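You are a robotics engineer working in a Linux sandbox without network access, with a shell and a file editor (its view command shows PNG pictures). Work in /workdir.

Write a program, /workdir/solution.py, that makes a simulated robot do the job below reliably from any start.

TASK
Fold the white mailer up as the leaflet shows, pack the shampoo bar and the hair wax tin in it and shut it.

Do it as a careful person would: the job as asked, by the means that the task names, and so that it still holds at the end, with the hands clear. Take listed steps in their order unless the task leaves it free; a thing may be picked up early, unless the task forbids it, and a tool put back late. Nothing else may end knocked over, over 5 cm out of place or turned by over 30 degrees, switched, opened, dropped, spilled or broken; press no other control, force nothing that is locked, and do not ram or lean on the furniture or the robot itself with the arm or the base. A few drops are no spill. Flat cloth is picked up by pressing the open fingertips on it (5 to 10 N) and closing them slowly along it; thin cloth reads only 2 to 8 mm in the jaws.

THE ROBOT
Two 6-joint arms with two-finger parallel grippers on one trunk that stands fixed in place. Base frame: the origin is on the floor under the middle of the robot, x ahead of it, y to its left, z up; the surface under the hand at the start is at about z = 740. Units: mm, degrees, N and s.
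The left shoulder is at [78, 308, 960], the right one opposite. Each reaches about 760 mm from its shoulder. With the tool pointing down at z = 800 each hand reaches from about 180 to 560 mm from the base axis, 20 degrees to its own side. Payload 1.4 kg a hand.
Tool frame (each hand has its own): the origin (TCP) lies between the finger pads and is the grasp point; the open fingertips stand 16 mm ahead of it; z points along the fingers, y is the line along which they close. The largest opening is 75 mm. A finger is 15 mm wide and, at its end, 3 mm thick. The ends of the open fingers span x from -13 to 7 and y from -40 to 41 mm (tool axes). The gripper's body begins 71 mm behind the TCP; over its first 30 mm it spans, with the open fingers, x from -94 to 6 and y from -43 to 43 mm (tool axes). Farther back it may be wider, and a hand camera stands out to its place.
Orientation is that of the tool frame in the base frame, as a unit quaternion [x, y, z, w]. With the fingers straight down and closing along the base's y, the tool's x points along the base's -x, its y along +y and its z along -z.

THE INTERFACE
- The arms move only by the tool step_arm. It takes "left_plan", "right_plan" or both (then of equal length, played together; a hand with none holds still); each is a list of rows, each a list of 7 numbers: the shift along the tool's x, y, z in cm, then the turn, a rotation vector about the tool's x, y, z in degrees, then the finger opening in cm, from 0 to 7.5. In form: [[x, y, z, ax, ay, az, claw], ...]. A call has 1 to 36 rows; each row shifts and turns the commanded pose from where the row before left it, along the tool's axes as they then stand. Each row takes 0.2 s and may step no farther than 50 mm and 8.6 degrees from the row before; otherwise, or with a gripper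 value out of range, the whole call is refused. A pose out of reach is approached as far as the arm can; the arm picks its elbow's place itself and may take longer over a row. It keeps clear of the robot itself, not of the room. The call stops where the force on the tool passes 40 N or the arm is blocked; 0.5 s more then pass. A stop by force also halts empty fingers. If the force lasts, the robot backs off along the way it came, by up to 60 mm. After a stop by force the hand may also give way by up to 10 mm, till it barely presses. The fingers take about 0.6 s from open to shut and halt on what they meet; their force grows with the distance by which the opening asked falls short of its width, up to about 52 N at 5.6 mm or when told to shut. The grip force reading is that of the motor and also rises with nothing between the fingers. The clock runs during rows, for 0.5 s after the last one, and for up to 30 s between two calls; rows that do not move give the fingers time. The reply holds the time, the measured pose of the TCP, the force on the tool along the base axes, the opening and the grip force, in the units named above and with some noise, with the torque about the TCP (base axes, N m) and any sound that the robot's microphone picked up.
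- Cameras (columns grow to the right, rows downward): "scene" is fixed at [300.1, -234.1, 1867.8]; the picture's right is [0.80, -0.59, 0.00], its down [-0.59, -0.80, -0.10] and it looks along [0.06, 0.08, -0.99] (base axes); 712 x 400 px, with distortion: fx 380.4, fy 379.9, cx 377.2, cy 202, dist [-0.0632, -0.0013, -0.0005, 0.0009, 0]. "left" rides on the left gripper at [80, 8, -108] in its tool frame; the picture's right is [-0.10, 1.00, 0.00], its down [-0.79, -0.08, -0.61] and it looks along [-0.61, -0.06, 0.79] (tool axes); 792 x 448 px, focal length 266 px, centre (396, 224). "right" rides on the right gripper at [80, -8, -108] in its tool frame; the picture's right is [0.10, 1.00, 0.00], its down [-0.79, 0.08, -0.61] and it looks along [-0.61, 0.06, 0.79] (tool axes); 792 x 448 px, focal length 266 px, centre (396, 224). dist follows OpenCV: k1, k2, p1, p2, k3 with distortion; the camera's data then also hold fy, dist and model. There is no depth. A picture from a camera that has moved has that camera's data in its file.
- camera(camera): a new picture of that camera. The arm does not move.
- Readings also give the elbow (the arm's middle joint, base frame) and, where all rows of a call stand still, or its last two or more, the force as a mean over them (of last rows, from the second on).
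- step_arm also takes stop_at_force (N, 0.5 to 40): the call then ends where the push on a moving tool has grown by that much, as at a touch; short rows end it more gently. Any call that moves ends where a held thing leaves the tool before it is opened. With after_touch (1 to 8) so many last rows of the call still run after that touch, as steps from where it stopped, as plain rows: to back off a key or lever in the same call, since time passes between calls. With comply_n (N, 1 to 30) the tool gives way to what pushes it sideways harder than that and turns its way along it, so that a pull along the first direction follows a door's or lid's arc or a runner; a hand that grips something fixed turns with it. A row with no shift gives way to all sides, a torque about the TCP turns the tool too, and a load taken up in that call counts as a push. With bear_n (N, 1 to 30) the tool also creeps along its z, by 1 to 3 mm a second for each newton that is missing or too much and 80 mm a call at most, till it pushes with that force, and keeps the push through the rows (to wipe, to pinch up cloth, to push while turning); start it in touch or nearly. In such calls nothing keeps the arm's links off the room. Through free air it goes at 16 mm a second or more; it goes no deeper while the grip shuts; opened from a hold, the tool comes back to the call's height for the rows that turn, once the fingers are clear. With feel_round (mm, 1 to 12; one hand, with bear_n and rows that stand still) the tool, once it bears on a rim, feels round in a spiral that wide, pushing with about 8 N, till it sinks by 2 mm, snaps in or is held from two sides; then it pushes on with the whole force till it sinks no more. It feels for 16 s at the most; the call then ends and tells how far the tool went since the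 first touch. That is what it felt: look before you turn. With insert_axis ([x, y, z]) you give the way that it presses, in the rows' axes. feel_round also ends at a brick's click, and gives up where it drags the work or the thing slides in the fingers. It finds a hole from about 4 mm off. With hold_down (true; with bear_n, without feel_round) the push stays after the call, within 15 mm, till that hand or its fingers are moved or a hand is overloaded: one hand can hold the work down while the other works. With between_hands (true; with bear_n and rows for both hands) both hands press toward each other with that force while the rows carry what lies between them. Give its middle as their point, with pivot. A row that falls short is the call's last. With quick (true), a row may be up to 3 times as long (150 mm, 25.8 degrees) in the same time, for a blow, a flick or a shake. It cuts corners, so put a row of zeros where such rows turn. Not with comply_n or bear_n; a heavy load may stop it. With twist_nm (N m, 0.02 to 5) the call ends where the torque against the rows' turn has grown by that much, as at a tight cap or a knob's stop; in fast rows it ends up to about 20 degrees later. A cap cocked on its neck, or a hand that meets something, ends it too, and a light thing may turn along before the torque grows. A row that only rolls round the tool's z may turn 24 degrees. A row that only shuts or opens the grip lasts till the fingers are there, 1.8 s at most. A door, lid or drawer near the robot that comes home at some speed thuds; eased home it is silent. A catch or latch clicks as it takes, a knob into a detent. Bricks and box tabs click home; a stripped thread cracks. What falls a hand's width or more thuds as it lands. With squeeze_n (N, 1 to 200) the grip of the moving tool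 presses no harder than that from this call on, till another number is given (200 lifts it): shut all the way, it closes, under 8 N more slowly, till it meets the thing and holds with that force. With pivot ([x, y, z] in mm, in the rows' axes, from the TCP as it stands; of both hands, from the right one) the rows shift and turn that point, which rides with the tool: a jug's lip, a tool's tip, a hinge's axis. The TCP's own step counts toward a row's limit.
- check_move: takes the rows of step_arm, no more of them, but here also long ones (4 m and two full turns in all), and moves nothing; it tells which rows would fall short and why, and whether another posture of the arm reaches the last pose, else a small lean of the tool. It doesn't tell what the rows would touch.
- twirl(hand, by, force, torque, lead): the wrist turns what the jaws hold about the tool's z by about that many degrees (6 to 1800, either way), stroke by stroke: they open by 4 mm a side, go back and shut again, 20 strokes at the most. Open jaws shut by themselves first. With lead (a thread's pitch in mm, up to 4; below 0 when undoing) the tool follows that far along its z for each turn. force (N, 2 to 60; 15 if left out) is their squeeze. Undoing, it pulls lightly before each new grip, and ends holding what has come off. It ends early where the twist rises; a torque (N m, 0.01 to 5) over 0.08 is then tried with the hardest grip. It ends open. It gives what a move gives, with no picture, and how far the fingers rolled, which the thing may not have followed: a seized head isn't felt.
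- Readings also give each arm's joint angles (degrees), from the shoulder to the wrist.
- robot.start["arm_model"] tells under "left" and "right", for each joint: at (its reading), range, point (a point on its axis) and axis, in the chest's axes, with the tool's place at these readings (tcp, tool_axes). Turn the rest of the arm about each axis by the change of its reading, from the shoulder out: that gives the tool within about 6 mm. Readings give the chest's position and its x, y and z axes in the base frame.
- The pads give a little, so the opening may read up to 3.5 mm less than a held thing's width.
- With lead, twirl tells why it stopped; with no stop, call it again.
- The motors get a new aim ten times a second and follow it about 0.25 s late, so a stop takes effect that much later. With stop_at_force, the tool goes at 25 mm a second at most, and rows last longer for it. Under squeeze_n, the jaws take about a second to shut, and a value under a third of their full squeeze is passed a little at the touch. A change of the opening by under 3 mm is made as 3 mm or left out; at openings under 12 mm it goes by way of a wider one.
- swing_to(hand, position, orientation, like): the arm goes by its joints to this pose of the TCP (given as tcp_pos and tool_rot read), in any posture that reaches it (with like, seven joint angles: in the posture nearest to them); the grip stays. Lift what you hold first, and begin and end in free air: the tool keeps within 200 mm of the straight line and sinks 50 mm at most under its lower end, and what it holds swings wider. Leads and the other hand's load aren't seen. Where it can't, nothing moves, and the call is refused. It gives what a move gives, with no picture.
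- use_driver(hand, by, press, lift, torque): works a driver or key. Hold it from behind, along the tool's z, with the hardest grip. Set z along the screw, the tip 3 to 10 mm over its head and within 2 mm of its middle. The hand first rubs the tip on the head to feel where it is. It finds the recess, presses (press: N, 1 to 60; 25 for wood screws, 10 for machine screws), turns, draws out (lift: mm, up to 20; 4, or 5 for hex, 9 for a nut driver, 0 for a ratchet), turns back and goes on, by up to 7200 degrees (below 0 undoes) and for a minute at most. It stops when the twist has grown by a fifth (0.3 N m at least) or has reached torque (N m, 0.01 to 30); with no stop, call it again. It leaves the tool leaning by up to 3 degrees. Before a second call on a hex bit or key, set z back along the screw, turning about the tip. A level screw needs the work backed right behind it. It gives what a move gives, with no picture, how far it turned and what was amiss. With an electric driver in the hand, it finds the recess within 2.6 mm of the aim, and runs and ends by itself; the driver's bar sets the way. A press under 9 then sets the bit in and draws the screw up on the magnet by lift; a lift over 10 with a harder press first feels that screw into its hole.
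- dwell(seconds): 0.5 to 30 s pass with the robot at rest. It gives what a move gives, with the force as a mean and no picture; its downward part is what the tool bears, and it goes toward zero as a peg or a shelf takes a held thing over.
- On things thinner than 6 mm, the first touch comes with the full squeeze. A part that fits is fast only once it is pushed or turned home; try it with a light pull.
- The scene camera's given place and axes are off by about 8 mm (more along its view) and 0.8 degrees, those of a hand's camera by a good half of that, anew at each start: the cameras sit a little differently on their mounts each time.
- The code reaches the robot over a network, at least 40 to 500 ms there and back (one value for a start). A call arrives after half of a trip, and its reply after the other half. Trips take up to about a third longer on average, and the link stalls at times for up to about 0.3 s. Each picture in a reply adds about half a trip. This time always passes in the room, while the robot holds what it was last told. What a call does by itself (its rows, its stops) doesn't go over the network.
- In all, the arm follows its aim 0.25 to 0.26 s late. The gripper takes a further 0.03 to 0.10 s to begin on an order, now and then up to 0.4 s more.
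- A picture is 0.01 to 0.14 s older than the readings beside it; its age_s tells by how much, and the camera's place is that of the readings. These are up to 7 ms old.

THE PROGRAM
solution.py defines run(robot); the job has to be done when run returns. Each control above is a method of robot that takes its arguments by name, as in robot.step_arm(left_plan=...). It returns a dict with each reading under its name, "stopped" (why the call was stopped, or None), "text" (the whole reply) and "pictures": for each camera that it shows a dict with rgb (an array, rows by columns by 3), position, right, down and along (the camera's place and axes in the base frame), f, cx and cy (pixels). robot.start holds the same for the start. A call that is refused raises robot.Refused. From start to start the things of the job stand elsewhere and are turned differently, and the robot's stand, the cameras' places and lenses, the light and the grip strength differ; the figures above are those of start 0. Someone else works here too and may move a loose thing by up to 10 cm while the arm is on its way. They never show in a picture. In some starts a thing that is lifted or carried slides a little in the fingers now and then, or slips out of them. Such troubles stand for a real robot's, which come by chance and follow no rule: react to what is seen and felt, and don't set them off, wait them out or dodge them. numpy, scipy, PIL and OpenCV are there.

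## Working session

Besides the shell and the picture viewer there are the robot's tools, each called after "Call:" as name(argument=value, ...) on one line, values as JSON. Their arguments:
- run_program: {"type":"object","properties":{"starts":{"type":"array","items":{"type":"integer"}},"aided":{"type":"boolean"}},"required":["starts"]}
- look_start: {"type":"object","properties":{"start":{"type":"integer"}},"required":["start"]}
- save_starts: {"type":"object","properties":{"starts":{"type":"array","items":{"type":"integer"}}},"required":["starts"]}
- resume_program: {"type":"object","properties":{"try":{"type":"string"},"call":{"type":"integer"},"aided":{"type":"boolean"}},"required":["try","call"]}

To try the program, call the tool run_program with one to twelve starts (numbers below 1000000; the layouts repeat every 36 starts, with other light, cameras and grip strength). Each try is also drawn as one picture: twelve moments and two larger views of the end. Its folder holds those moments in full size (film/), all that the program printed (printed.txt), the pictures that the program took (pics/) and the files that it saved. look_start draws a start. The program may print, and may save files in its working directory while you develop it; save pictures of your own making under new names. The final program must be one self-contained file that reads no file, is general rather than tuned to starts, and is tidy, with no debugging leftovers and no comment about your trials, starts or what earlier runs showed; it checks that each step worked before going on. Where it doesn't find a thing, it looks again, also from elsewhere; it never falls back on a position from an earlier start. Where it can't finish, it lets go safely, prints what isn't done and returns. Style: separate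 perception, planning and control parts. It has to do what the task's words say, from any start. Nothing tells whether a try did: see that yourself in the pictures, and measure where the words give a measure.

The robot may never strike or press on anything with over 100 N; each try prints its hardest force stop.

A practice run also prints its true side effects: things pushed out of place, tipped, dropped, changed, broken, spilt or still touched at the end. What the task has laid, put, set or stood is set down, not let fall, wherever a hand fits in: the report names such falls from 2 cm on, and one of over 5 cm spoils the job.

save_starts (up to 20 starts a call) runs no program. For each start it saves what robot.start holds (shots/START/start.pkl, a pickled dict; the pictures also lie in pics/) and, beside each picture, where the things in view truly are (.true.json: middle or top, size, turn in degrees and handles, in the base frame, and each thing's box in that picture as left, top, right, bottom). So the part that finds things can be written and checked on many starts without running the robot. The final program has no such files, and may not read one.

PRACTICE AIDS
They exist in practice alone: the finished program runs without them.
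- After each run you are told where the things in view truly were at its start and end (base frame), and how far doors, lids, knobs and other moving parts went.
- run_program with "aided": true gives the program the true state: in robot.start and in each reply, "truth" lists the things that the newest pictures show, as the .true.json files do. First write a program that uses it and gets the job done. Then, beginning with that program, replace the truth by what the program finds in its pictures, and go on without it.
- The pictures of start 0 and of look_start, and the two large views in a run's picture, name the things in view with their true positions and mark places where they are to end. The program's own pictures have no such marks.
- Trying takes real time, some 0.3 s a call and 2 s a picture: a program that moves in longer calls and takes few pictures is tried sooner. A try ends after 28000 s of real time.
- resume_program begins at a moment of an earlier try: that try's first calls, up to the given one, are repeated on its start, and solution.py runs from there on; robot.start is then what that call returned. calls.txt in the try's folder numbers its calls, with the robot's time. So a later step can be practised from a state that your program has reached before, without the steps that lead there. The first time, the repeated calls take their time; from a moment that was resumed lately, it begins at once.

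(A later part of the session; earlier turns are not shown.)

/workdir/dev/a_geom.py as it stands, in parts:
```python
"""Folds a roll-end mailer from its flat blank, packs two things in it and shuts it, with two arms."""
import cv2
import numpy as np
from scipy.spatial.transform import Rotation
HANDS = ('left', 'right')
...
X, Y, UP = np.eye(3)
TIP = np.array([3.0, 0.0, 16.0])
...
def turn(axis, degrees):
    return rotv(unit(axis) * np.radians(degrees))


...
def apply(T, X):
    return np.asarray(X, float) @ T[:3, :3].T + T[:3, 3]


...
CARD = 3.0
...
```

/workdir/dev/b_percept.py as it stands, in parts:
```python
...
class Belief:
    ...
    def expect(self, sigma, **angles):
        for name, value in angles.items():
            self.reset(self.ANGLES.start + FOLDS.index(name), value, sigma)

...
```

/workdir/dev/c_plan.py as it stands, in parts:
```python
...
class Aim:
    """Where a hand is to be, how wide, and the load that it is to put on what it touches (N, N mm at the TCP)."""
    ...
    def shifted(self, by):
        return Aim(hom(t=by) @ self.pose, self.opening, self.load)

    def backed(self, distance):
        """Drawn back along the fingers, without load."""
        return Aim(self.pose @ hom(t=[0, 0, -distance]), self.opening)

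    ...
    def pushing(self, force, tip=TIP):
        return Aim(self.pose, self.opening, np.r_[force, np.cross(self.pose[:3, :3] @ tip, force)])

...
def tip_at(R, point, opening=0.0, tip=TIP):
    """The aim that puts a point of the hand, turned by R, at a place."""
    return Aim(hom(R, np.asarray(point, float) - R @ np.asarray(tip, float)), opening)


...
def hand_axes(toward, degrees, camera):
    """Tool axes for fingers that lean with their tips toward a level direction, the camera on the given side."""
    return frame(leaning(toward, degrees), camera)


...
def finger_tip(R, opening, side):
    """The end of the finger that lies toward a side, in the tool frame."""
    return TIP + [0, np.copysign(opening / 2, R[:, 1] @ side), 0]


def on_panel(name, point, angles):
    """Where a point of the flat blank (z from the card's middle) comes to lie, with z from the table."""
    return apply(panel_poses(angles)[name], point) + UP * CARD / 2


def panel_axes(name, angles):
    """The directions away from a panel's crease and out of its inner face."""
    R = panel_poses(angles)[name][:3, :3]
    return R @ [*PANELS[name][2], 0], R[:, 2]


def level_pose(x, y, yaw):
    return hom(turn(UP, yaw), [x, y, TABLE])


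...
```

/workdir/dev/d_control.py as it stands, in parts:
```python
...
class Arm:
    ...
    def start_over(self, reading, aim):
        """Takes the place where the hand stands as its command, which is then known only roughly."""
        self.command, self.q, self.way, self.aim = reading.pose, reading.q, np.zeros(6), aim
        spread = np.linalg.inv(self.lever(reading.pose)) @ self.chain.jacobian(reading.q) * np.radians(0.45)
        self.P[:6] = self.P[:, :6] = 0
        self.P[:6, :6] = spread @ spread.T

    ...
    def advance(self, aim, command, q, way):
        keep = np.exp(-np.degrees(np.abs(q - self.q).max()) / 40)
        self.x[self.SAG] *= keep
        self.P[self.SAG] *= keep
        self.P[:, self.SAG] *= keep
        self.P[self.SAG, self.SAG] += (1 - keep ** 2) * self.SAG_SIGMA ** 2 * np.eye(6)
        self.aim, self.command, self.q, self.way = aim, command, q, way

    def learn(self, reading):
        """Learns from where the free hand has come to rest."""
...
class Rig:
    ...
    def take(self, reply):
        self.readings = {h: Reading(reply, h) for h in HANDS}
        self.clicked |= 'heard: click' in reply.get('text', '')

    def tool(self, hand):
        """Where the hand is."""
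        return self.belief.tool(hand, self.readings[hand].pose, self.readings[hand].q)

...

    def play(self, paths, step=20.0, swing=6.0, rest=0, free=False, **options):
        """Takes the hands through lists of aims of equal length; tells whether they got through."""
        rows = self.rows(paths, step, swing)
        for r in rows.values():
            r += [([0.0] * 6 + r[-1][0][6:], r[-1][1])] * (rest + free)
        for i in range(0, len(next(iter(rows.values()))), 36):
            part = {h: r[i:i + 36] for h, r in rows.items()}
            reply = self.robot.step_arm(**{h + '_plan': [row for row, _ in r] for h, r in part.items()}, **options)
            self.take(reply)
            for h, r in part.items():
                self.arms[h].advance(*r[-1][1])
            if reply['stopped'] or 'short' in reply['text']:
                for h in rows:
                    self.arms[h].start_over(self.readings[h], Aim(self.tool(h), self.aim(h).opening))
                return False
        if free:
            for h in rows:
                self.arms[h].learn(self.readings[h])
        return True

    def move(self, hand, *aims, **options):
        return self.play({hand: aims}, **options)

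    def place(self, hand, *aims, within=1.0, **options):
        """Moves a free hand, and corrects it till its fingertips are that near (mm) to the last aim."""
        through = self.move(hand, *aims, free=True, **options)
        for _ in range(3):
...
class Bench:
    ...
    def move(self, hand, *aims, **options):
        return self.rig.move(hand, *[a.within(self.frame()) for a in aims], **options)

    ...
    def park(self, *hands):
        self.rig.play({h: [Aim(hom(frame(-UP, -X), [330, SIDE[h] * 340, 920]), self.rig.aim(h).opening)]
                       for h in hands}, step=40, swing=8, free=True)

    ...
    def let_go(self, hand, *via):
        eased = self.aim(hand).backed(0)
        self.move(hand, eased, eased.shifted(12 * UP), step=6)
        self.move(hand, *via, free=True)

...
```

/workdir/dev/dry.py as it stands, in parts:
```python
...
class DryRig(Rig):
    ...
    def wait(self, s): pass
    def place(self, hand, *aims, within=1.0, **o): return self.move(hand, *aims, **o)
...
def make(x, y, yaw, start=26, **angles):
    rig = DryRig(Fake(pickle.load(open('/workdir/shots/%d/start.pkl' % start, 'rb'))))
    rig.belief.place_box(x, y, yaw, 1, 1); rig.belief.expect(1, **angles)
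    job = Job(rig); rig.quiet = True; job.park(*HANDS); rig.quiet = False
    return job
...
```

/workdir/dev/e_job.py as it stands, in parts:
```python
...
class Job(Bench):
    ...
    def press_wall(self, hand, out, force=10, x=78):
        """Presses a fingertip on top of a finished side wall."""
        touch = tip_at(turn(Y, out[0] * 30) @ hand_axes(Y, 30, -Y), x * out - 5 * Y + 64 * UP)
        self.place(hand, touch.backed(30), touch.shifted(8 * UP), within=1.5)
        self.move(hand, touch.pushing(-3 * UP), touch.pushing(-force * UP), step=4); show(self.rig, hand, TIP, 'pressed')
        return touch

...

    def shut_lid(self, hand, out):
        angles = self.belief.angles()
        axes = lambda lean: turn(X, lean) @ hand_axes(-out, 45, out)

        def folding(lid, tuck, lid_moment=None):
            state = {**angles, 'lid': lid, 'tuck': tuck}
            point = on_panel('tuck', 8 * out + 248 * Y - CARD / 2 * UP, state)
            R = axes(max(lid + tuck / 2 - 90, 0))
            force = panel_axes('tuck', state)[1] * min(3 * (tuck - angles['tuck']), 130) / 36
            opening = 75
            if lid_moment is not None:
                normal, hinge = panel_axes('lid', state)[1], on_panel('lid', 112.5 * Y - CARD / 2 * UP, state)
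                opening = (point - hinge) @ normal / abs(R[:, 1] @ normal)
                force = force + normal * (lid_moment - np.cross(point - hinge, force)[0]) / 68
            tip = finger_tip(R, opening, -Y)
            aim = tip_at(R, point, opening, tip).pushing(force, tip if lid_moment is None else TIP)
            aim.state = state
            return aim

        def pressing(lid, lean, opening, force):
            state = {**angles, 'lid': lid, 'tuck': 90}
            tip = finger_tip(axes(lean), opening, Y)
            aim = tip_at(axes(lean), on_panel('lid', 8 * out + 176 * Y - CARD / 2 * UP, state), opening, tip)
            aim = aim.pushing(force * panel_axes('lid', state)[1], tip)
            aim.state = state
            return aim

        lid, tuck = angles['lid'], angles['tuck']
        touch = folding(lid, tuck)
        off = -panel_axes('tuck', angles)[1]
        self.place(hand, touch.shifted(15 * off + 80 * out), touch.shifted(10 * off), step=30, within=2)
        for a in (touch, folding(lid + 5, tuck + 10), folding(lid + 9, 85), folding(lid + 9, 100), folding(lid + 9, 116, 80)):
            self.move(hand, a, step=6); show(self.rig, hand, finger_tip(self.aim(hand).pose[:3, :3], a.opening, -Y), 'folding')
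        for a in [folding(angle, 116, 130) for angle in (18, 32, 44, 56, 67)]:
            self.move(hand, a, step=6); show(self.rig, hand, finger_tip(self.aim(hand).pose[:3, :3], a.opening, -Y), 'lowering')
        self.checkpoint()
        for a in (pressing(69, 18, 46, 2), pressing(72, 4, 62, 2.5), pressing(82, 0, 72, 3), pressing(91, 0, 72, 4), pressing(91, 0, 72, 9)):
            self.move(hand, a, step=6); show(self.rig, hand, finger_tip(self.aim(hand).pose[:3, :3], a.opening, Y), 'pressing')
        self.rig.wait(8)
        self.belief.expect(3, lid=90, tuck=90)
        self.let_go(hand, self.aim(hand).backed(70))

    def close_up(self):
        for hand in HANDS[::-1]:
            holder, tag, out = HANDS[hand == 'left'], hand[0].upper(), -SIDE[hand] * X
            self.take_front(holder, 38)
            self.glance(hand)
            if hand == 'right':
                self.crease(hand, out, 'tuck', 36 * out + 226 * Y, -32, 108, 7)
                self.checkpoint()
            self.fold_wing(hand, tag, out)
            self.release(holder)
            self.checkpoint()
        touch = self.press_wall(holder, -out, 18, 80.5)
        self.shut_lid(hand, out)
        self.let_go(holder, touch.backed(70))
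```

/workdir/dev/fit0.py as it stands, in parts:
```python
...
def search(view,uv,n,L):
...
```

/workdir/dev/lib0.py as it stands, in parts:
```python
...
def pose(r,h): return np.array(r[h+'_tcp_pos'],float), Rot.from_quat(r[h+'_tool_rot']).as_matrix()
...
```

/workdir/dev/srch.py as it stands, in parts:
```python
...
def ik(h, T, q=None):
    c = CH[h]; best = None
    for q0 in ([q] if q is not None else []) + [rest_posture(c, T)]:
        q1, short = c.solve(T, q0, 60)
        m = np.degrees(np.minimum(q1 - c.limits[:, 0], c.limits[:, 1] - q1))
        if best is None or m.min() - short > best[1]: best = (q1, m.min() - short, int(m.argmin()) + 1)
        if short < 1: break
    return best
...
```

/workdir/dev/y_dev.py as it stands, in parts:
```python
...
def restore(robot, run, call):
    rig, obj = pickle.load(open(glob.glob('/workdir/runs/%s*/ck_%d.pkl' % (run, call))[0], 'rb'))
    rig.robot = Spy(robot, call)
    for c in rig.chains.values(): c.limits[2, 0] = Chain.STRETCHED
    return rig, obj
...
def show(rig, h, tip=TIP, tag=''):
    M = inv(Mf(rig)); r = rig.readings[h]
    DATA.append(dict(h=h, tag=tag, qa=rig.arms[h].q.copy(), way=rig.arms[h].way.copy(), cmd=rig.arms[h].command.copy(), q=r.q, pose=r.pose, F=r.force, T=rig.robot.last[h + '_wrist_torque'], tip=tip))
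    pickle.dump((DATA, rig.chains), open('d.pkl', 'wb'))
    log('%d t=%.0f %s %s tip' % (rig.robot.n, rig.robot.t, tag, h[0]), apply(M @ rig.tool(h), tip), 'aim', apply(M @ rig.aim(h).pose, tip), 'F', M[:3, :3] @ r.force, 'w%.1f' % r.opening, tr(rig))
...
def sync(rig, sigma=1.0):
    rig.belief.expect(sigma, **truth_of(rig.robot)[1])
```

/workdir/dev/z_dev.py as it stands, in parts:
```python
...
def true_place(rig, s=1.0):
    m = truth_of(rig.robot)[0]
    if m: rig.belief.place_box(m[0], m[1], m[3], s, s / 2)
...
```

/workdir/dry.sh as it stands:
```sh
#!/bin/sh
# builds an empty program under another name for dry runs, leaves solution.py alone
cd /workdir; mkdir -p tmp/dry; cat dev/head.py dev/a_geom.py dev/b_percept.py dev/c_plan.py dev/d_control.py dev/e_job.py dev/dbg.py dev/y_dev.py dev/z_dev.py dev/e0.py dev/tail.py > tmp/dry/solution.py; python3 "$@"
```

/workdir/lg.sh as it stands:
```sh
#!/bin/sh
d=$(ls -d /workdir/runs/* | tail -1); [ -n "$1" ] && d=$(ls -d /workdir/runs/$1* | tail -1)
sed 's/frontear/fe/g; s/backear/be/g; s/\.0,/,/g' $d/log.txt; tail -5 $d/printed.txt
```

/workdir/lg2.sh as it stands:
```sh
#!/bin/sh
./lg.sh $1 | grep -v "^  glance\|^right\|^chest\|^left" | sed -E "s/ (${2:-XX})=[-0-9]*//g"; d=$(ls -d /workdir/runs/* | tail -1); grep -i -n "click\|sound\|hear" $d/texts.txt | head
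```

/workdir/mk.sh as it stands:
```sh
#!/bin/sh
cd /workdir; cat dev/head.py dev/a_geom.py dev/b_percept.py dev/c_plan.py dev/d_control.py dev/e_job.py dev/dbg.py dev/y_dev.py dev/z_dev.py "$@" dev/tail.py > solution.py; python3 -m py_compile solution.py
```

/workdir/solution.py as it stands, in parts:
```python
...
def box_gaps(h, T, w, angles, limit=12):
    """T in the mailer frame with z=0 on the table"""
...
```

```bash
cd /workdir && python3 - <<'EOF'
s=open('dev/e_job.py').read()
a=s.index("    def shut_lid(self, hand, out):"); b=s.index("    def close_up(self):")
new='''    def shut_lid(self, hand, out):
        angles = self.belief.angles()
        axes = lambda lean: turn(X, lean) @ hand_axes(-out, 45, out)
        corner = np.array([3.0, 0, 0])

        def folding(lid, tuck, on_tuck=44, on_lid=30, lid_moment=140):
            state = {**angles, 'lid': lid, 'tuck': tuck}
            outside = lambda panel, y: on_panel(panel, 8 * out + y * Y - CARD / 2 * UP, state)
            front, rear = outside('tuck', 212 + on_tuck), outside('lid', 212 - on_lid)
            chord = rear - front
            push = panel_axes('tuck', state)[1] * min(3 * (tuck - angles['tuck']), 130) / on_tuck
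            lacking = lid_moment - np.cross(front - outside('lid', 112.5), push)[0]
            push = push + panel_axes('lid', state)[1] * lacking / (99.5 - on_lid)
            R = axes(np.degrees(np.arctan2(chord[2], chord[1])))
            aim = tip_at(R, (front + rear) / 2, np.linalg.norm(chord), TIP + corner).pushing(push)
            aim.state = state
            return aim

        def pressing(lid, lean, opening, force):
            state = {**angles, 'lid': lid, 'tuck': 90}
            tip = finger_tip(axes(lean), opening, Y) + corner
            aim = tip_at(axes(lean), on_panel('lid', 8 * out + 182 * Y - CARD / 2 * UP, state), opening, tip)
            aim = aim.pushing(force * panel_axes('lid', state)[1], tip)
            aim.state = state
            return aim

        lid, tuck = angles['lid'], angles['tuck']
        R = folding(24, tuck).pose[:3, :3]
        rear = finger_tip(R, 75, Y) + corner
        behind = lambda lid: tip_at(R, on_panel('lid', 8 * out + 190 * Y - CARD / 2 * UP, {**angles, 'lid': lid}), 75, rear)
        first = behind(lid - 6)
        self.place(hand, first.shifted(50 * UP + 60 * out), first.shifted(45 * UP), first, step=30, within=2)
        self.move(hand, behind(lid + 10), behind(16).pushing(-1.4 * Y), step=8); show(self.rig, hand, rear, 'leaning')
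        for a in [folding(*a) for a in ((24, tuck), (29, 75), (34, 90), (39, 103, 42), (44, 116, 40), (56, 116, 38), (66, 116, 36))]:
            self.move(hand, a, step=6); show(self.rig, hand, finger_tip(self.aim(hand).pose[:3, :3], a.opening, -Y) + corner, 'folding')
        self.checkpoint()
        for a in (pressing(68, 25, 46, 2), pressing(72, 8, 62, 2.5), pressing(82, 0, 66, 3), pressing(91, 0, 66, 4), pressing(91, 0, 66, 9)):
            self.move(hand, a, step=6); show(self.rig, hand, finger_tip(self.aim(hand).pose[:3, :3], a.opening, Y) + corner, 'pressing')
        self.rig.wait(8)
        self.belief.expect(3, lid=90, tuck=90)
        self.let_go(hand, self.aim(hand).backed(70))

'''
open('dev/e_job.py','w').write(s[:a]+new+s[b:])
EOF
cat > tmp/d4.py <<'EOF'
exec(open('/workdir/dev/dry.py').read())
A=dict(front=90,back=90,lid=-8,tuck=59,wingL=90,wingR=90)
for t in 'LR': A.update({'outer'+t:90,'top'+t:90,'inner'+t:90,'backear'+t:90,'frontear'+t:90})
job = make(417,0,-90,**A)
job.rig.robot.last={'text':''}
job.press_wall('right', X, 18, 80.5)
job.shut_lid('left', -X)
print(job.rig.worst_margin)
EOF
./dry.sh tmp/d4.py
cat > dev/e10.py <<'EOF'
def run(robot):
    rig, _ = restore(robot, '070', 341)
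    job = self = Job(rig); sync(rig); true_place(rig)
    touch = self.press_wall('right', X, 18, 80.5)
    self.shut_lid('left', -X)
    self.let_go('right', touch.backed(70))
    self.park(*HANDS); self.glance('left', 'right', 'scene'); self.checkpoint()
EOF
./mk.sh dev/e10.py
```

```text
<module>/shut_lid:1286 margin -133 l j3@1 | 
<module>/shut_lid:1287 margin -4 l j4@0 | l:f1-tuck -6@1 l:f1-lid -5@0 l:f0-tuck -4@0 l:f2-lid -2@1
<module>/shut_lid:1289 margin 11 l j4@0 | 
(np.float64(-133.1829712664365), 'l', 3, 1, 'shut_lid:1286')
```

```bash
cd /workdir && cat > tmp/s4.py <<'EOF'
exec(open('/workdir/dev/srch.py').read())
A=dict(front=90,back=90,lid=-8,tuck=59,wingL=90,wingR=90)
for t in 'LR': A.update({'outer'+t:90,'top'+t:90,'inner'+t:90,'backear'+t:90,'frontear'+t:90})
for bx in (400,417):
  M=level_pose(bx,0,-90); out=-X
  for side in (30,45,55):
    print('box',bx,'side',side)
    for p in ([-8,62,185],[-8,55,150],[-8,10,150],[-8,-15,135]):
        row=[]
        for lean in (-35,-25,-15,-5,5):
            R=turn(X,lean)@hand_axes(-out,side,out)
            a=tip_at(R,p,70)
            q,m,j=ik('left',M@a.pose); row.append('%d: %4.0f j%d'%(lean,m,j))
        print('  ',p,' | '.join(row))
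EOF
./dry.sh tmp/s4.py
```

```text
box 400 side 30
   [-8, 62, 185] -35: -246 j3 | -25: -184 j3 | -15:  -70 j3 | -5:   14 j4 | 5:   32 j4
   [-8, 55, 150] -35: -213 j3 | -25: -139 j3 | -15:    2 j4 | -5:   24 j4 | 5:   41 j4
   [-8, 10, 150] -35: -116 j3 | -25:   -6 j4 | -15:   18 j4 | -5:   33 j4 | 5:   47 j4
   [-8, -15, 135] -35:  -55 j4 | -25:   11 j4 | -15:   27 j4 | -5:   40 j4 | 5:   53 j4
box 400 side 45
   [-8, 62, 185] -35: -158 j3 | -25:  -77 j3 | -15:   16 j4 | -5:   33 j4 | 5:   48 j4
   [-8, 55, 150] -35: -118 j3 | -25:    6 j4 | -15:   26 j4 | -5:   42 j4 | 5:   51 j5
   [-8, 10, 150] -35:    5 j4 | -25:   22 j4 | -15:   37 j4 | -5:   47 j5 | 5:   53 j5
   [-8, -15, 135] -35:   16 j4 | -25:   31 j4 | -15:   43 j5 | -5:   48 j5 | 5:   54 j5
box 400 side 55
   [-8, 62, 185] -35:  -51 j3 | -25:   15 j4 | -15:   32 j4 | -5:   37 j5 | 5:   41 j5
   [-8, 55, 150] -35:    5 j4 | -25:   25 j4 | -15:   33 j5 | -5:   37 j5 | 5:   41 j5
   [-8, 10, 150] -35:   23 j4 | -25:   30 j5 | -15:   34 j5 | -5:   38 j5 | 5:   43 j5
   [-8, -15, 135] -35:   26 j5 | -25:   30 j5 | -15:   34 j5 | -5:   39 j5 | 5:   44 j5
box 417 side 30
   [-8, 62, 185] -35: -276 j3 | -25: -219 j3 | -15: -144 j3 | -5:    6 j4 | 5:   29 j4
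   [-8, 55, 150] -35: -246 j3 | -25: -180 j3 | -15:  -91 j3 | -5:   20 j4 | 5:   38 j4
   [-8, 10, 150] -35: -156 j3 | -25:  -53 j3 | -15:   14 j4 | -5:   30 j4 | 5:   45 j4
   [-8, -15, 135] -35:  -84 j3 | -25:    6 j4 | -15:   23 j4 | -5:   38 j4 | 5:   51 j4
box 417 side 45
   [-8, 62, 185] -35: -198 j3 | -25: -123 j3 | -15:    9 j4 | -5:   29 j4 | 5:   45 j4
   [-8, 55, 150] -35: -159 j3 | -25:  -53 j3 | -15:   21 j4 | -5:   39 j4 | 5:   51 j5
   [-8, 10, 150] -35:  -22 j4 | -25:   17 j4 | -15:   33 j4 | -5:   47 j5 | 5:   52 j5
   [-8, -15, 135] -35:   11 j4 | -25:   27 j4 | -15:   41 j4 | -5:   48 j5 | 5:   53 j5
box 417 side 55
   [-8, 62, 185] -35: -118 j3 | -25:    6 j4 | -15:   27 j4 | -5:   37 j5 | 5:   41 j5
   [-8, 55, 150] -35:  -52 j3 | -25:   19 j4 | -15:   33 j5 | -5:   37 j5 | 5:   41 j5
   [-8, 10, 150] -35:   17 j4 | -25:   30 j5 | -15:   34 j5 | -5:   38 j5 | 5:   42 j5
   [-8, -15, 135] -35:   26 j5 | -25:   30 j5 | -15:   34 j5 | -5:   39 j5 | 5:   43 j5
```

```bash
cd /workdir && python3 - <<'EOF'
s=open('dev/e_job.py').read()
s=s.replace("axes = lambda lean: turn(X, lean) @ hand_axes(-out, 45, out)","axes = lambda lean: turn(X, lean) @ hand_axes(-out, 50, out)")
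s=s.replace("on_panel(panel, 8 * out + y * Y - CARD / 2 * UP, state)","on_panel(panel, 30 * out + y * Y - CARD / 2 * UP, state)")
s=s.replace("on_panel('lid', 8 * out + 182 * Y - CARD / 2 * UP, state)","on_panel('lid', 30 * out + 182 * Y - CARD / 2 * UP, state)")
a=s.index("        R = folding(24, tuck).pose[:3, :3]"); b=s.index("        for a in [folding(*a) for a in")
s=s[:a]+'''
        def behind(lid, lean, radius):
            state = {**angles, 'lid': lid}
            point = on_panel('lid', 30 * out + (112.5 + radius) * Y - 4 * UP, state)
            aim = tip_at(axes(lean), point, 75, finger_tip(axes(lean), 75, Y) + corner)
            aim.state = state
            return aim

        first = behind(lid - 5, -8, 90)
        self.place(hand, first.shifted(5 * UP + 90 * out), first, step=30, within=2)
        self.move(hand, behind(lid + 10, -12, 88), behind(18, -22, 80).pushing(-1.4 * Y), step=8); show(self.rig, hand, TIP, 'leaning')
'''+s[b:]
s=s.replace("((24, tuck), (29, 75), (34, 90), (39, 103, 42), (44, 116, 40)","((27, tuck), (31, 75), (35, 90), (40, 103, 42), (45, 116, 40)")
open('dev/e_job.py','w').write(s)
EOF
./dry.sh tmp/d4.py; ./mk.sh dev/e10.py
```

```text
<module>/shut_lid:1292 margin 28 l j4@1 | l:f2-tuck -7@1 l:f2-lid 5@1
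(np.float64(13.035370156873189), 'r', 4, 0, 'park:922')
```

```bash
cd /workdir && cat > tmp/x1.py <<'EOF'
exec(open('/workdir/dev/srch.py').read())
A=dict(front=90,back=90,lid=-13,tuck=59,wingL=90,wingR=90)
out=-X
axes = lambda lean: turn(X, lean) @ hand_axes(-out, 50, out)
point = on_panel('lid', 30 * out + (112.5 + 90) * Y - 4 * UP, A)
R=axes(-8)
aim = tip_at(R, point, 75, finger_tip(R, 75, Y))
print(point, aim.pose.round(2), finger_tip(R,75,Y))
for d in (90,60,30,0):
    print(d, box_gaps('left', aim.shifted(d*out).pose, 75, A))
EOF
./dry.sh tmp/x1.py; grep -n "first.shifted(5" -A2 dev/e_job.py; sed -n 1290,1293p tmp/dry/solution.py
```

```text
[-30.   75.6 149.3] [[ -0.6   0.    0.8 -40.3]
 [ -0.1   1.   -0.1  40.3]
 [ -0.8  -0.1  -0.6 167. ]
 [  0.    0.    0.    1. ]] [ 3.  37.5 16. ]
90 
60 
30 lid:f0 2 | tuck:f0 2 | wingL:f0 4
0 lid:f0 2 | tuck:f0 2
326:        self.place(hand, first.shifted(5 * UP + 90 * out), first, step=30, within=2)
327-        self.move(hand, behind(lid + 10, -12, 88), behind(18, -22, 80).pushing(-1.4 * Y), step=8); show(self.rig, hand, TIP, 'leaning')
328-        for a in [folding(*a) for a in ((27, tuck), (31, 75), (35, 90), (40, 103, 42), (45, 116, 40), (56, 116, 38), (66, 116, 36))]:
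        first = behind(lid - 5, -8, 90)
        self.place(hand, first.shifted(5 * UP + 90 * out), first, step=30, within=2)
        self.move(hand, behind(lid + 10, -12, 88), behind(18, -22, 80).pushing(-1.4 * Y), step=8); show(self.rig, hand, TIP, 'leaning')
        for a in [folding(*a) for a in ((27, tuck), (31, 75), (35, 90), (40, 103, 42), (45, 116, 40), (56, 116, 38), (66, 116, 36))]:
```

Call:
resume_program(try="070_start26", call=341, aided=true)

```text
start 26: the program ran to its end; ended at 749 s after 25 calls; force stops 0; side effects: none; picture: runs/071_start26/film.png
truly, at the start (base frame, mm): white mailer middle [343.0, -45.0, 741.0], turned -167.0 degrees; shampoo bar middle [443.0, 338.0, 750.0], turned 104.0 degrees; white mailer inside top [344.0, -49.0, 743.0], turned -167.0 degrees; hair wax tin middle [366.0, -389.0, 749.0], turned 51.0 degrees; white mailer front wall middle [325.0, 35.0, 741.0], turned to 0.0 degrees (shut 90.0, open 0.0); white mailer left front ear middle [425.0, 56.0, 741.0], turned to -0.0 degrees (shut 90.0, open 0.0); white mailer right front ear middle [225.0, 12.0, 741.0], turned to -0.0 degrees (shut 90.0, open 0.0); white mailer lid middle [378.0, -203.0, 741.0], turned to -0.0 degrees (shut 90.0, open 0.0); white mailer right lid wing middle [286.0, -224.0, 741.0], turned to 0.0 degrees (shut 90.0, open 0.0); white mailer tuck flap middle [395.0, -278.0, 741.0], turned to -0.0 degrees (shut 90.0, open 0.0); white mailer back wall middle [361.0, -125.0, 741.0], turned to -0.0 degrees (shut 90.0, open 0.0); white mailer right back ear middle [260.0, -146.0, 741.0], turned to 0.0 degrees (shut 90.0, open 0.0); white mailer left outer wall middle [454.0, -20.0, 741.0], turned to -0.0 degrees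 (shut 90.0, open 0.0); white mailer right outer wall middle [232.0, -69.0, 741.0], turned to -0.0 degrees (shut 90.0, open 0.0); white mailer left lid wing middle [470.0, -183.0, 741.0], turned to 0.0 degrees (shut 90.0, open 0.0); white mailer left wall top middle [487.0, -13.0, 741.0], turned to -0.0 degrees (shut 90.0, open 0.0)
truly, at the end (base frame, mm): white mailer middle [362.0, -10.0, 741.0], turned -77.0 degrees; shampoo bar middle [443.0, 338.0, 750.0], turned 104.0 degrees; white mailer inside top [366.0, -9.0, 743.0], turned -77.0 degrees; hair wax tin middle [366.0, -389.0, 749.0], turned 51.0 degrees; white mailer right lid wing middle [400.0, -76.0, 849.0], turned to 88.5 degrees (shut 90.0, open 0.0); white mailer right wall top middle [380.0, -88.0, 803.0], turned to 80.5 degrees (shut 90.0, open 0.0); white mailer right front ear middle [352.0, -95.0, 771.0], turned to 89.5 degrees (shut 90.0, open 0.0); white mailer right outer wall middle [381.0, -91.0, 772.0], turned to 89.6 degrees (shut 90.0, open 0.0); white mailer right inner wall middle [379.0, -84.0, 774.0], turned to 98.7 degrees (shut 90.0, open 0.0); white mailer left lid wing middle [367.0, 65.0, 849.0], turned to 89.2 degrees (shut 90.0, open 0.0); white mailer left wall top middle [344.0, 68.0, 803.0], turned to 81.3 degrees (shut 90.0, open 0.0); white mailer left outer wall middle [344.0, 71.0, 772.0], turned to 89.6 degrees (shut 90.0, open 0.0); white mailer left inner wall middle [345.0, 64.0, 774.0], turned to 97.9 degrees (shut 90.0, open 0.0); white mailer tuck flap middle [372.0, -8.0, 904.0], turned to 75.5 degrees (shut 90.0, open 0.0); white mailer lid middle [405.0, 0.0, 852.0], turned to 8.1 degrees (shut 90.0, open 0.0); white mailer front wall middle [312.0, -22.0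, 772.0], turned to 90.1 degrees (shut 90.0, open 0.0)
truly, parts that move: white mailer front wall turns from 90 (shut) to 0 (open) degrees: 0 at the start, 0 to 90.5 on the way, 90.1 at the end; white mailer left front ear turns from 90 (shut) to 0 (open) degrees: -0 at the start, -0 to -0 on the way, -0 at the end; white mailer right front ear turns from 90 (shut) to 0 (open) degrees: -0 at the start, -0 to 89.5 on the way, 89.5 at the end; white mailer lid turns from 90 (shut) to 0 (open) degrees: -0 at the start, -22.6 to 27.7 on the way, 8.1 at the end; white mailer right lid wing turns from 90 (shut) to 0 (open) degrees: 0 at the start, -1.3 to 149.6 on the way, 88.5 at the end; white mailer tuck flap turns from 90 (shut) to 0 (open) degrees: -0 at the start, -1.2 to 135.4 on the way, 75.5 at the end; white mailer back wall turns from 90 (shut) to 0 (open) degrees: -0 at the start, -0 to 91.3 on the way, 90.4 at the end; white mailer right back ear turns from 90 (shut) to 0 (open) degrees: 0 at the start, 0 to 90.1 on the way, 89.5 at the end
```

```bash
cd /workdir && ./lg2.sh "" "feL|feR|beL|beR|outerL|outerR|topL|topR|innerL|innerR" | tail -40
```

```text
343 t=700 pressed r tip [ 82.3 -13.5  59.3] aim [80.5 -5.  64. ] F [ 1.1 -1.8 18.9] w0.0 T[418, -3, 742, -91, 0] wingR=88 wingL=90 front=90 back=89 lid=-8
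345 t=707 leaning l tip [-27.1  -0.1 161.1] aim [-28.1  -1.4 156.3] F [-0.5 -6.  -0.9] w74.9 T[418, -3, 741, -91, 0] tuck=59 wingR=88 wingL=90 lid=10 front=90 back=91
  !! STOP 346 stopped in row 3 (left hand): the held thing left the tool; the commanded pose is now the measured one []
346 t=709 folding l tip [-28.2 -21.3 168.9] aim [-28.2 -21.3 168.9] F [0.5 1.4 0.6] w64.6 T[417, -2, 741, -90, 0] tuck=68 wingR=88 wingL=90 lid=6 front=90 back=91
  !! STOP 347 stopped in row 4 (left hand): the held thing left the tool; the commanded pose is now the measured one []
347 t=711 folding l tip [-28.4 -25.2 159.2] aim [-28.4 -25.2 159.2] F [-0.1  1.  -0.6] w63.1 T[414, -2, 741, -90, 0] tuck=75 wingR=88 wingL=90 lid=8 front=90 back=91
  !! STOP 348 stopped in row 6 (left hand): the held thing left the tool; the commanded pose is now the measured one []
348 t=714 folding l tip [-28.2 -25.4 137.6] aim [-28.2 -25.4 137.6] F [0.4 0.4 0.2] w54.7 T[403, -3, 742, -90, 0] tuck=103 wingR=88 wingL=90 lid=3 back=91 front=90
349 t=715 folding l tip [-27.4 -17.6 125.7] aim [-30.  -37.5 107.3] F [-1.2 -3.   5.6] w54.0 T[404, -4, 742, -89, 0] tuck=115 wingR=88 wingL=90 lid=6 front=90 back=90
350 t=717 folding l tip [-27.4 -10.1 117.6] aim [-30.  -32.   96.7] F [-1.   2.   5.4] w54.0 T[405, -5, 741, -89, 0] tuck=126 wingR=88 wingL=90 lid=8 front=90 back=90
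351 t=718 folding l tip [-26.   -7.2 110.9] aim [-30.  -36.6  82. ] F [-0.7  3.1  5.4] w53.6 T[407, -6, 741, -87, 0] wingR=88 tuck=134 wingL=90 lid=13 front=90 back=90
352 t=719 folding l tip [-23.5  -9.5 104.9] aim [-30.  -38.7  68.2] F [-0.   0.6  7.9] w53.6 T[411, -9, 741, -84, 0] wingR=88 tuck=135 wingL=90 lid=19 front=90
checkpoint 352
353 t=721 pressing l tip [-16.2   7.9 128.3] aim [-30.  -11.1  90.8] F [-2.4 -1.8  2.6] w54.0 T[419, -15, 741, -88, 0] wingR=95 tuck=108 wingL=90 lid=28 front=90
354 t=722 pressing l tip [-36.4 -25.2  72.3] aim [-30.  -13.   86.3] F [-0.5 -3.1  2.5] w61.2 T[353, -18, 741, -76, 0] wingL=94 wingR=89 lid=7 back=91
355 t=724 pressing l tip [-37.2 -22.7  65.8] aim [-30.  -16.1  74.6] F [-0.5 -7.7  3. ] w64.2 T[352, -19, 744, -77, 2] wingL=92 wingR=90 lid=7 back=91
356 t=725 pressing l tip [-34.  -19.7  61.6] aim [-30.  -17.2  63.8] F [-2.5  0.6  6.6] w64.6 T[353, -21, 745, -77, 4] wingR=95 wingL=92 lid=10 back=91
357 t=726 pressing l tip [-38.2 -20.9  54.9] aim [-30.  -17.2  63.8] F [-0.3 -0.4  8.2] w64.6 T[353, -21, 745, -77, 4] wingR=95 wingL=90 lid=9 back=90
checkpoint 366
```

View /workdir/runs/071_start26/film.png

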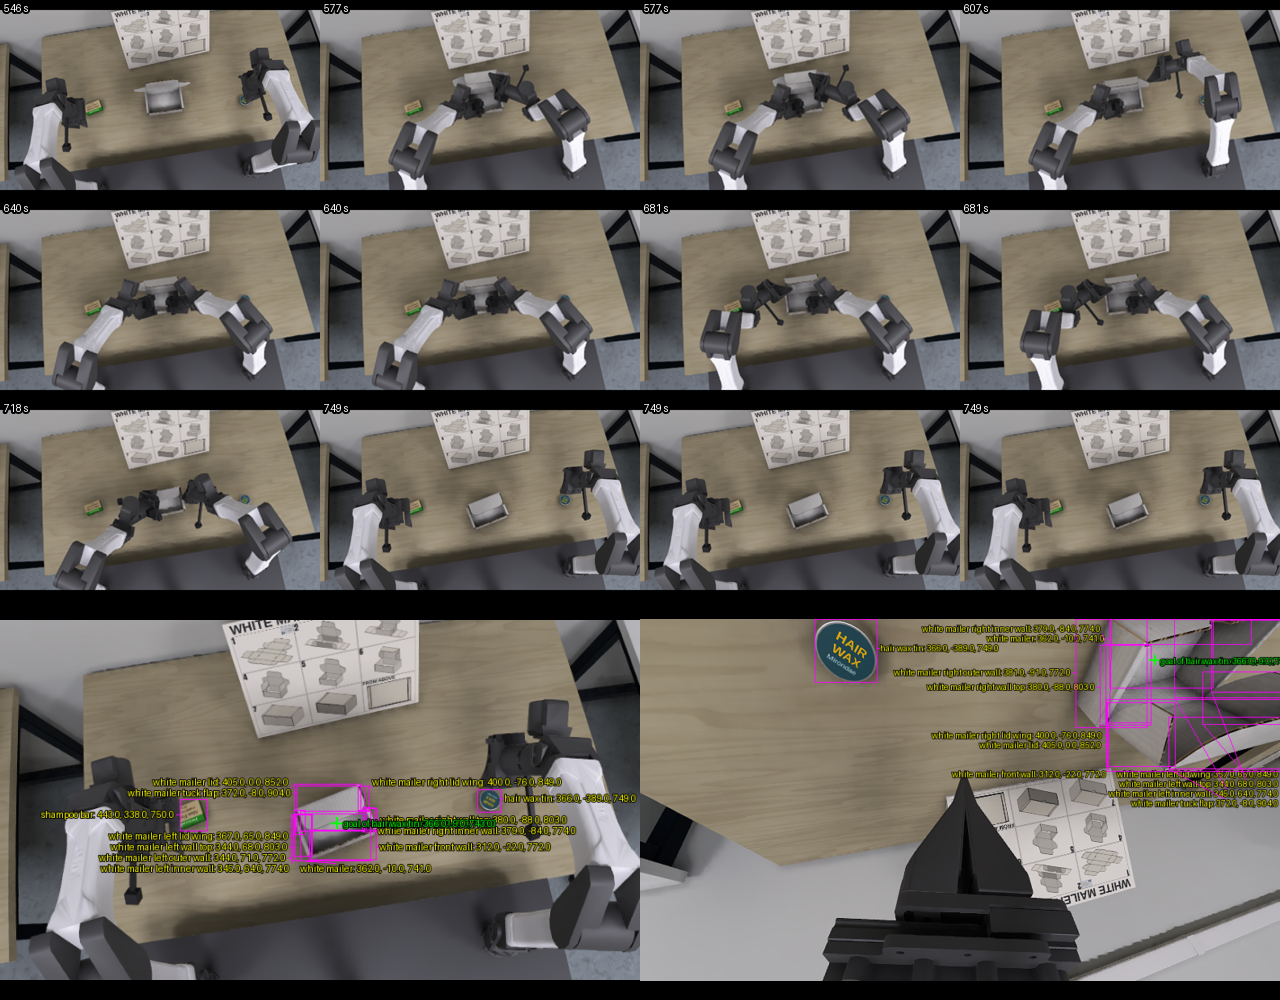

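```bash
cd /workdir && ls runs/071_start26/film runs/071_start26/pics; sed -n 1,80p runs/071_start26/texts.txt | cut -c1-260 | grep -v "^chest\|elbow\|joint" | head -70
```

```text
runs/071_start26/film:
00_546s.png
01_577s.png
02_577s.png
03_607s.png
04_640s.png
05_640s.png
06_681s.png
07_681s.png
08_718s.png
09_749s.png
10_749s.png
11_749s.png

runs/071_start26/pics:
419_left.json
419_left.png
420_right.json
420_right.png
421_scene.json
421_scene.png
342 step_arm {'right_plan': 19} 
 t: 697.3
left_tcp_pos: [441.6, 159.9, 869.5]
left_tool_rot: [-0.091, 0.817, -0.559, 0.112]
left_force: [0.0, -1.3, -1.2]
left_wrist_torque: [0.02, 0.01, 0.02]
left_gripper_width: 0.0
left_grasp_force: 4.2
right_tcp_pos: [404.9, -83.4, 836.2]
right_tool_rot: [0.05, 0.921, 0.255, 0.29]
right_force: [-5.7, -2.0, 0.2]
right_wrist_torque: [0.01, -0.01, 0.07]
right_gripper_width: 0.0
right_grasp_force: 30.4
343 step_arm {'right_plan': 12} 
 t: 700.4
left_tcp_pos: [441.7, 160.0, 869.7]
left_tool_rot: [-0.091, 0.817, -0.559, 0.112]
left_force: [-0.6, -0.7, -0.1]
left_wrist_torque: [0.06, 0.04, 0.03]
left_gripper_width: 0.0
left_grasp_force: 3.9
right_tcp_pos: [397.0, -84.7, 823.7]
right_tool_rot: [0.055, 0.927, 0.252, 0.274]
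right_force: [-1.8, -1.1, 18.9]
right_wrist_torque: [0.04, 0.13, 0.01]
right_gripper_width: 0.0
right_grasp_force: 30.5
344 step_arm {'left_plan': 21} 
 t: 705.4
left_tcp_pos: [464.5, 38.4, 911.0]
left_tool_rot: [0.624, 0.642, -0.369, 0.25]
left_force: [-3.7, 0.7, -1.1]
left_wrist_torque: [-0.02, 0.01, -0.04]
left_gripper_width: 74.9
left_grasp_force: 0.0
right_tcp_pos: [396.2, -84.2, 823.5]
right_tool_rot: [0.054, 0.927, 0.253, 0.273]
right_force: [-1.3, -0.9, 19.1]
right_wrist_torque: [0.02, 0.16, 0.0]
right_gripper_width: 0.0
right_grasp_force: 30.3
345 step_arm {'left_plan': 6} 
 t: 707.3
left_tcp_pos: [428.9, 37.6, 918.0]
left_tool_rot: [0.578, 0.667, -0.438, 0.172]
left_force: [-6.0, 0.6, -0.9]
left_wrist_torque: [0.03, -0.15, 0.02]
left_gripper_width: 74.9
left_grasp_force: 0.0
right_tcp_pos: [396.2, -84.2, 823.5]
right_tool_rot: [0.053, 0.927, 0.253, 0.273]
right_force: [-0.6, -0.5, 19.7]
right_wrist_torque: [0.04, 0.14, -0.03]
right_gripper_width: 0.0
right_grasp_force: 30.2
```

```bash
cd /workdir && python3 - <<'EOF'
s=open('dev/e_job.py').read()
a=s.index("    def shut_lid(self, hand, out):"); b=s.index("    def close_up(self):")
new='''    def shut_lid(self, hand, out):
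        """The rear fingertip drives the lid; as it slides toward the hinge, the front one wedges the tuck in."""
        angles = self.belief.angles()

        def fork(lid, lean, radius, moment=140, opening=50):
            R = turn(X, lean) @ hand_axes(-out, 50, out)
            state = {**angles, 'back': 91, 'lid': lid}
            along, normal = panel_axes('lid', state)
            hinge = on_panel('lid', 30 * out + 112.5 * Y - CARD / 2 * UP, state)
            tip = finger_tip(R, opening, Y) + 3 * X
            aim = tip_at(R, hinge + radius * along, opening, tip)
            front = apply(aim.pose, tip * [1, -1, 1]) - hinge
            tuck = np.degrees(np.arctan2(front @ normal - CARD / 2, front @ along - 99.5)) - 2
            state['tuck'] = max(tuck, angles['tuck']) if opening < 70 and lid < 75 else angles['tuck'] if lid < 75 else 90
            push = panel_axes('tuck', state)[1] * np.clip(3 * (state['tuck'] - angles['tuck']), 0, 130) / 38 * (lid < 66)
            aim = aim.pushing(push + normal * (moment - np.cross(front, push)[0]) / radius)
            aim.state = state
            return aim

        def go(*aims):
            for a in aims:
                self.move(hand, a, step=6); show(self.rig, hand, finger_tip(self.aim(hand).pose[:3, :3], a.opening, Y) + 3 * X, 'fork %.0f %.0f' % (a.state['lid'], a.state['tuck']))

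        first = fork(angles['lid'] - 7, -8, 88, 0, 75)
        self.place(hand, first.shifted(5 * UP + 90 * out), first, step=30, within=2)
        go(fork(5, -13, 88, 70, 75), fork(28, -27, 85, 140, 75))
        self.move(hand, fork(28, -27, 85), rest=2)
        go(fork(31, -11, 85), fork(36, -6, 74), fork(41, -1, 64), fork(46, 4, 53), fork(50, 8, 44), fork(57, 15, 44), fork(64, 22, 44))
        self.checkpoint()
        go(fork(67, 22, 64), fork(73, 22, 77), fork(82, 22, 79), fork(90, 22, 79, 250), fork(90, 22, 79, 650))
        self.rig.wait(8)
        self.belief.expect(3, lid=90, tuck=90)
        self.let_go(hand, self.aim(hand).backed(70))

'''
open('dev/e_job.py','w').write(s[:a]+new+s[b:])
s=open('dev/d_control.py').read()
a=s.index("    def play(self, paths"); b=s.index("    def move(self, hand, *aims, **options):")
new='''    def play(self, paths, step=20.0, swing=6.0, rest=0, free=False, **options):
        """Takes the hands through lists of aims of equal length; tells whether they got through."""
        rows = self.rows(paths, step, swing)
        for r in rows.values():
            r += [([0.0] * 6 + r[-1][0][6:], r[-1][1])] * (rest + free)
        for i in range(0, len(next(iter(rows.values()))), 36):
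            part = {h: r[i:i + 36] for h, r in rows.items()}
            reply = self.robot.step_arm(**{h + '_plan': [row for row, _ in r] for h, r in part.items()}, **options)
            self.take(reply)
            for h, r in part.items():
                self.arms[h].advance(*r[-1][1])
            if reply['stopped'] or 'short' in reply['text']:
                for h in rows:
                    self.arms[h].start_over(self.readings[h], Aim(self.tool(h), self.aim(h).opening))
                slipped = re.search(r'row (\\d+).*held thing left', reply['stopped'] or '')
                if not slipped:
                    return False
                done = i + int(slipped[1]) - 1
                return self.play({h: [state[0] for _, state in r[done:]] for h, r in rows.items()},
                                 step, swing, 0, free, **options)
        if free:
            for h in rows:
                self.arms[h].learn(self.readings[h])
        return True

'''
open('dev/d_control.py','w').write(s[:a]+new+s[b:])
s=open('dev/a_geom.py').read()
s=s.replace("import cv2\n","import re\n\nimport cv2\n",1)
open('dev/a_geom.py','w').write(s)
EOF
./dry.sh tmp/d4.py; ./mk.sh dev/e10.py
```

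```text
(np.float64(13.035370156873189), 'r', 4, 0, 'park:929')
```

Call:
resume_program(try="070_start26", call=341, aided=true)

```text
start 26: the program ran to its end; ended at 754 s after 30 calls; force stops 0; side effects: order box lid is still touched; order box flap is still touched; order box left dust is still touched; picture: runs/072_start26/film.png
truly, at the start (base frame, mm): white mailer middle [343.0, -45.0, 741.0], turned -167.0 degrees; shampoo bar middle [443.0, 338.0, 750.0], turned 104.0 degrees; white mailer inside top [344.0, -49.0, 743.0], turned -167.0 degrees; hair wax tin middle [366.0, -389.0, 749.0], turned 51.0 degrees; white mailer front wall middle [325.0, 35.0, 741.0], turned to 0.0 degrees (shut 90.0, open 0.0); white mailer left front ear middle [425.0, 56.0, 741.0], turned to -0.0 degrees (shut 90.0, open 0.0); white mailer right front ear middle [225.0, 12.0, 741.0], turned to -0.0 degrees (shut 90.0, open 0.0); white mailer lid middle [378.0, -203.0, 741.0], turned to -0.0 degrees (shut 90.0, open 0.0); white mailer right lid wing middle [286.0, -224.0, 741.0], turned to 0.0 degrees (shut 90.0, open 0.0); white mailer tuck flap middle [395.0, -278.0, 741.0], turned to -0.0 degrees (shut 90.0, open 0.0); white mailer back wall middle [361.0, -125.0, 741.0], turned to -0.0 degrees (shut 90.0, open 0.0); white mailer right back ear middle [260.0, -146.0, 741.0], turned to 0.0 degrees (shut 90.0, open 0.0); white mailer left outer wall middle [454.0, -20.0, 741.0], turned to -0.0 degrees (shut 90.0, open 0.0); white mailer right outer wall middle [232.0, -69.0, 741.0], turned to -0.0 degrees (shut 90.0, open 0.0); white mailer left lid wing middle [470.0, -183.0, 741.0], turned to 0.0 degrees (shut 90.0, open 0.0); white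 mailer left wall top middle [487.0, -13.0, 741.0], turned to -0.0 degrees (shut 90.0, open 0.0)
truly, at the end (base frame, mm): white mailer middle [292.0, 294.0, 835.0], turned 2.0 degrees; shampoo bar middle [443.0, 338.0, 750.0], turned 104.0 degrees; hair wax tin middle [366.0, -389.0, 749.0], turned 51.0 degrees; white mailer left lid wing middle [315.0, 340.0, 957.0], turned to 74.8 degrees (shut 90.0, open 0.0); white mailer lid middle [363.0, 363.0, 896.0], turned to 12.5 degrees (shut 90.0, open 0.0); white mailer left wall top middle [285.0, 309.0, 934.0], turned to 93.0 degrees (shut 90.0, open 0.0); white mailer tuck flap middle [395.0, 340.0, 922.0], turned to 111.3 degrees (shut 90.0, open 0.0); white mailer back wall middle [302.0, 351.0, 846.0], turned to 90.4 degrees (shut 90.0, open 0.0); white mailer left outer wall middle [261.0, 300.0, 918.0], turned to 89.6 degrees (shut 90.0, open 0.0); white mailer front wall middle [326.0, 253.0, 862.0], turned to 90.1 degrees (shut 90.0, open 0.0); white mailer right lid wing middle [411.0, 343.0, 840.0], turned to 88.0 degrees (shut 90.0, open 0.0); white mailer right wall top middle [388.0, 313.0, 811.0], turned to 80.8 degrees (shut 90.0, open 0.0); white mailer right inner wall middle [364.0, 305.0, 796.0], turned to 98.4 degrees (shut 90.0, open 0.0); white mailer right outer wall middle [367.0, 304.0, 790.0], turned to 89.6 degrees (shut 90.0, open 0.0); white mailer right front ear middle [370.0, 276.0, 796.0], turned to 89.7 degrees (shut 90.0, open 0.0)
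truly, parts that move: white mailer front wall turns from 90 (shut) to 0 (open) degrees: 0 at the start, 0 to 90.2 on the way, 90.1 at the end; white mailer left front ear turns from 90 (shut) to 0 (open) degrees: -0 at the start, -0 to 89.5 on the way, 89.5 at the end; white mailer right front ear turns from 90 (shut) to 0 (open) degrees: -0 at the start, -0 to 89.7 on the way, 89.7 at the end; white mailer lid turns from 90 (shut) to 0 (open) degrees: -0 at the start, -7.7 to 34.6 on the way, 12.5 at the end; white mailer right lid wing turns from 90 (shut) to 0 (open) degrees: 0 at the start, 0 to 88.4 on the way, 88 at the end; white mailer tuck flap turns from 90 (shut) to 0 (open) degrees: -0 at the start, -0 to 130.3 on the way, 111.3 at the end; white mailer back wall turns from 90 (shut) to 0 (open) degrees: -0 at the start, -0 to 91.3 on the way, 90.4 at the end; white mailer right back ear turns from 90 (shut) to 0 (open) degrees: 0 at the start, 0 to 90 on the way, 89.5 at the end
```

```bash
cd /workdir && ./lg2.sh "" "feL|feR|beL|beR|outerL|outerR|topL|topR|innerL|innerR" | tail -40; grep -c "held thing" runs/072*/texts.txt
```

```text
344 t=702 pressed r tip [ 81.6 -14.9  59.1] aim [80.5 -5.  64. ] F [ 0.6 -0.4 18.7] w0.0 T[418, -3, 742, -91, 0] wingR=88 wingL=90 front=90 lid=-8 back=89
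346 t=708 fork 5 59 l tip [-31.   42.7 148. ] aim [-30.   42.7 150.2] F [-0.4 -3.5 -1.5] w74.9 T[418, -3, 742, -91, 0] tuck=59 wingR=88 wingL=90 lid=4 front=90 back=91
347 t=710 fork 28 59 l tip [-29.9  16.9 141.6] aim [-30.   10.5 137.6] F [0.7 6.3 1.5] w74.9 T[418, -3, 741, -91, 0] wingR=88 tuck=59 wingL=90 lid=20 front=90 back=91
349 t=713 fork 31 59 l tip [-30.9   7.3 136.3] aim [-30.    6.7 135.4] F [0.2 8.8 1.5] w50.2 T[412, 0, 741, -87, 0] wingR=88 tuck=74 wingL=90 lid=24 front=90 back=91
350 t=714 fork 36 74 l tip [-28.5   9.  129. ] aim [-30.    7.1 122.5] F [-0.3  3.2  3.1] w50.2 T[412, 0, 741, -87, 0] wingR=88 tuck=88 wingL=90 lid=26 front=90 back=91
351 t=715 fork 41 90 l tip [-29.2  11.1 114. ] aim [-30.    8.7 111.1] F [-0.3  2.4  2.6] w50.2 T[412, 0, 741, -87, 0] wingR=88 tuck=106 lid=31 wingL=90 front=90
352 t=716 fork 46 107 l tip [-30.1  14.2 102.8] aim [-30.   12.7  99.7] F [-0.3  1.4  2.8] w50.2 T[412, 0, 741, -87, 0] wingR=88 tuck=120 wingL=90 lid=35
353 t=718 fork 50 119 l tip [-31.1  23.5  96.6] aim [-30.   17.2  91.3] F [-0.8 -3.2  3.3] w50.5 T[412, 0, 741, -87, 0] wingR=88 wingL=90 tuck=130 lid=28
354 t=720 fork 57 119 l tip [-33.1  31.1  94.3] aim [-30.   13.9  87.1] F [-0.8 -4.1  2.1] w50.2 T[411, 0, 741, -87, 0] wingL=75 wingR=88 lid=17 tuck=116
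356 t=723 fork 64 119 l tip [-32.3  28.2  93.5] aim [-30.   11.2  82.4] F [0.3 1.5 2.3] w50.2 T[411, 0, 741, -87, 0] wingR=88 wingL=78 lid=22 tuck=114
checkpoint 356
357 t=724 fork 67 87 l tip [-31.4  -3.   92. ] aim [-30.   -8.3  87.9] F [-1.3  0.5  1.4] w50.2 T[379, 1, 741, -88, 0] wingR=88 wingL=77 lid=21 tuck=114
358 t=726 fork 73 59 l tip [-30.9 -15.   91.3] aim [-30.  -23.2  85.2] F [-1.   3.3  0.6] w50.5 T[367, 0, 741, -88, 0] wingR=88 wingL=77 lid=21 tuck=114
360 t=729 fork 82 90 l tip [-29.1 -14.7  86.5] aim [-30.  -27.8  73.6] F [-1.5  0.5  8.3] w50.2 T[366, 0, 741, -88, 0] wingR=88 wingL=78 lid=22 tuck=113
361 t=730 fork 90 90 l tip [-25.7 -11.7  85.3] aim [-30.  -28.6  62.6] F [-6.  -4.  11.1] w50.2 T[368, -4, 741, -88, 0] wingR=88 wingL=79 lid=23 tuck=113
362 t=732 fork 90 90 l tip [-27.6 -12.7  82.7] aim [-30.  -28.6  62.6] F [-5.4 -3.3 14.6] w50.2 T[368, -4, 741, -88, 0] wingR=88 wingL=78 lid=24 tuck=112
checkpoint 371
2
```

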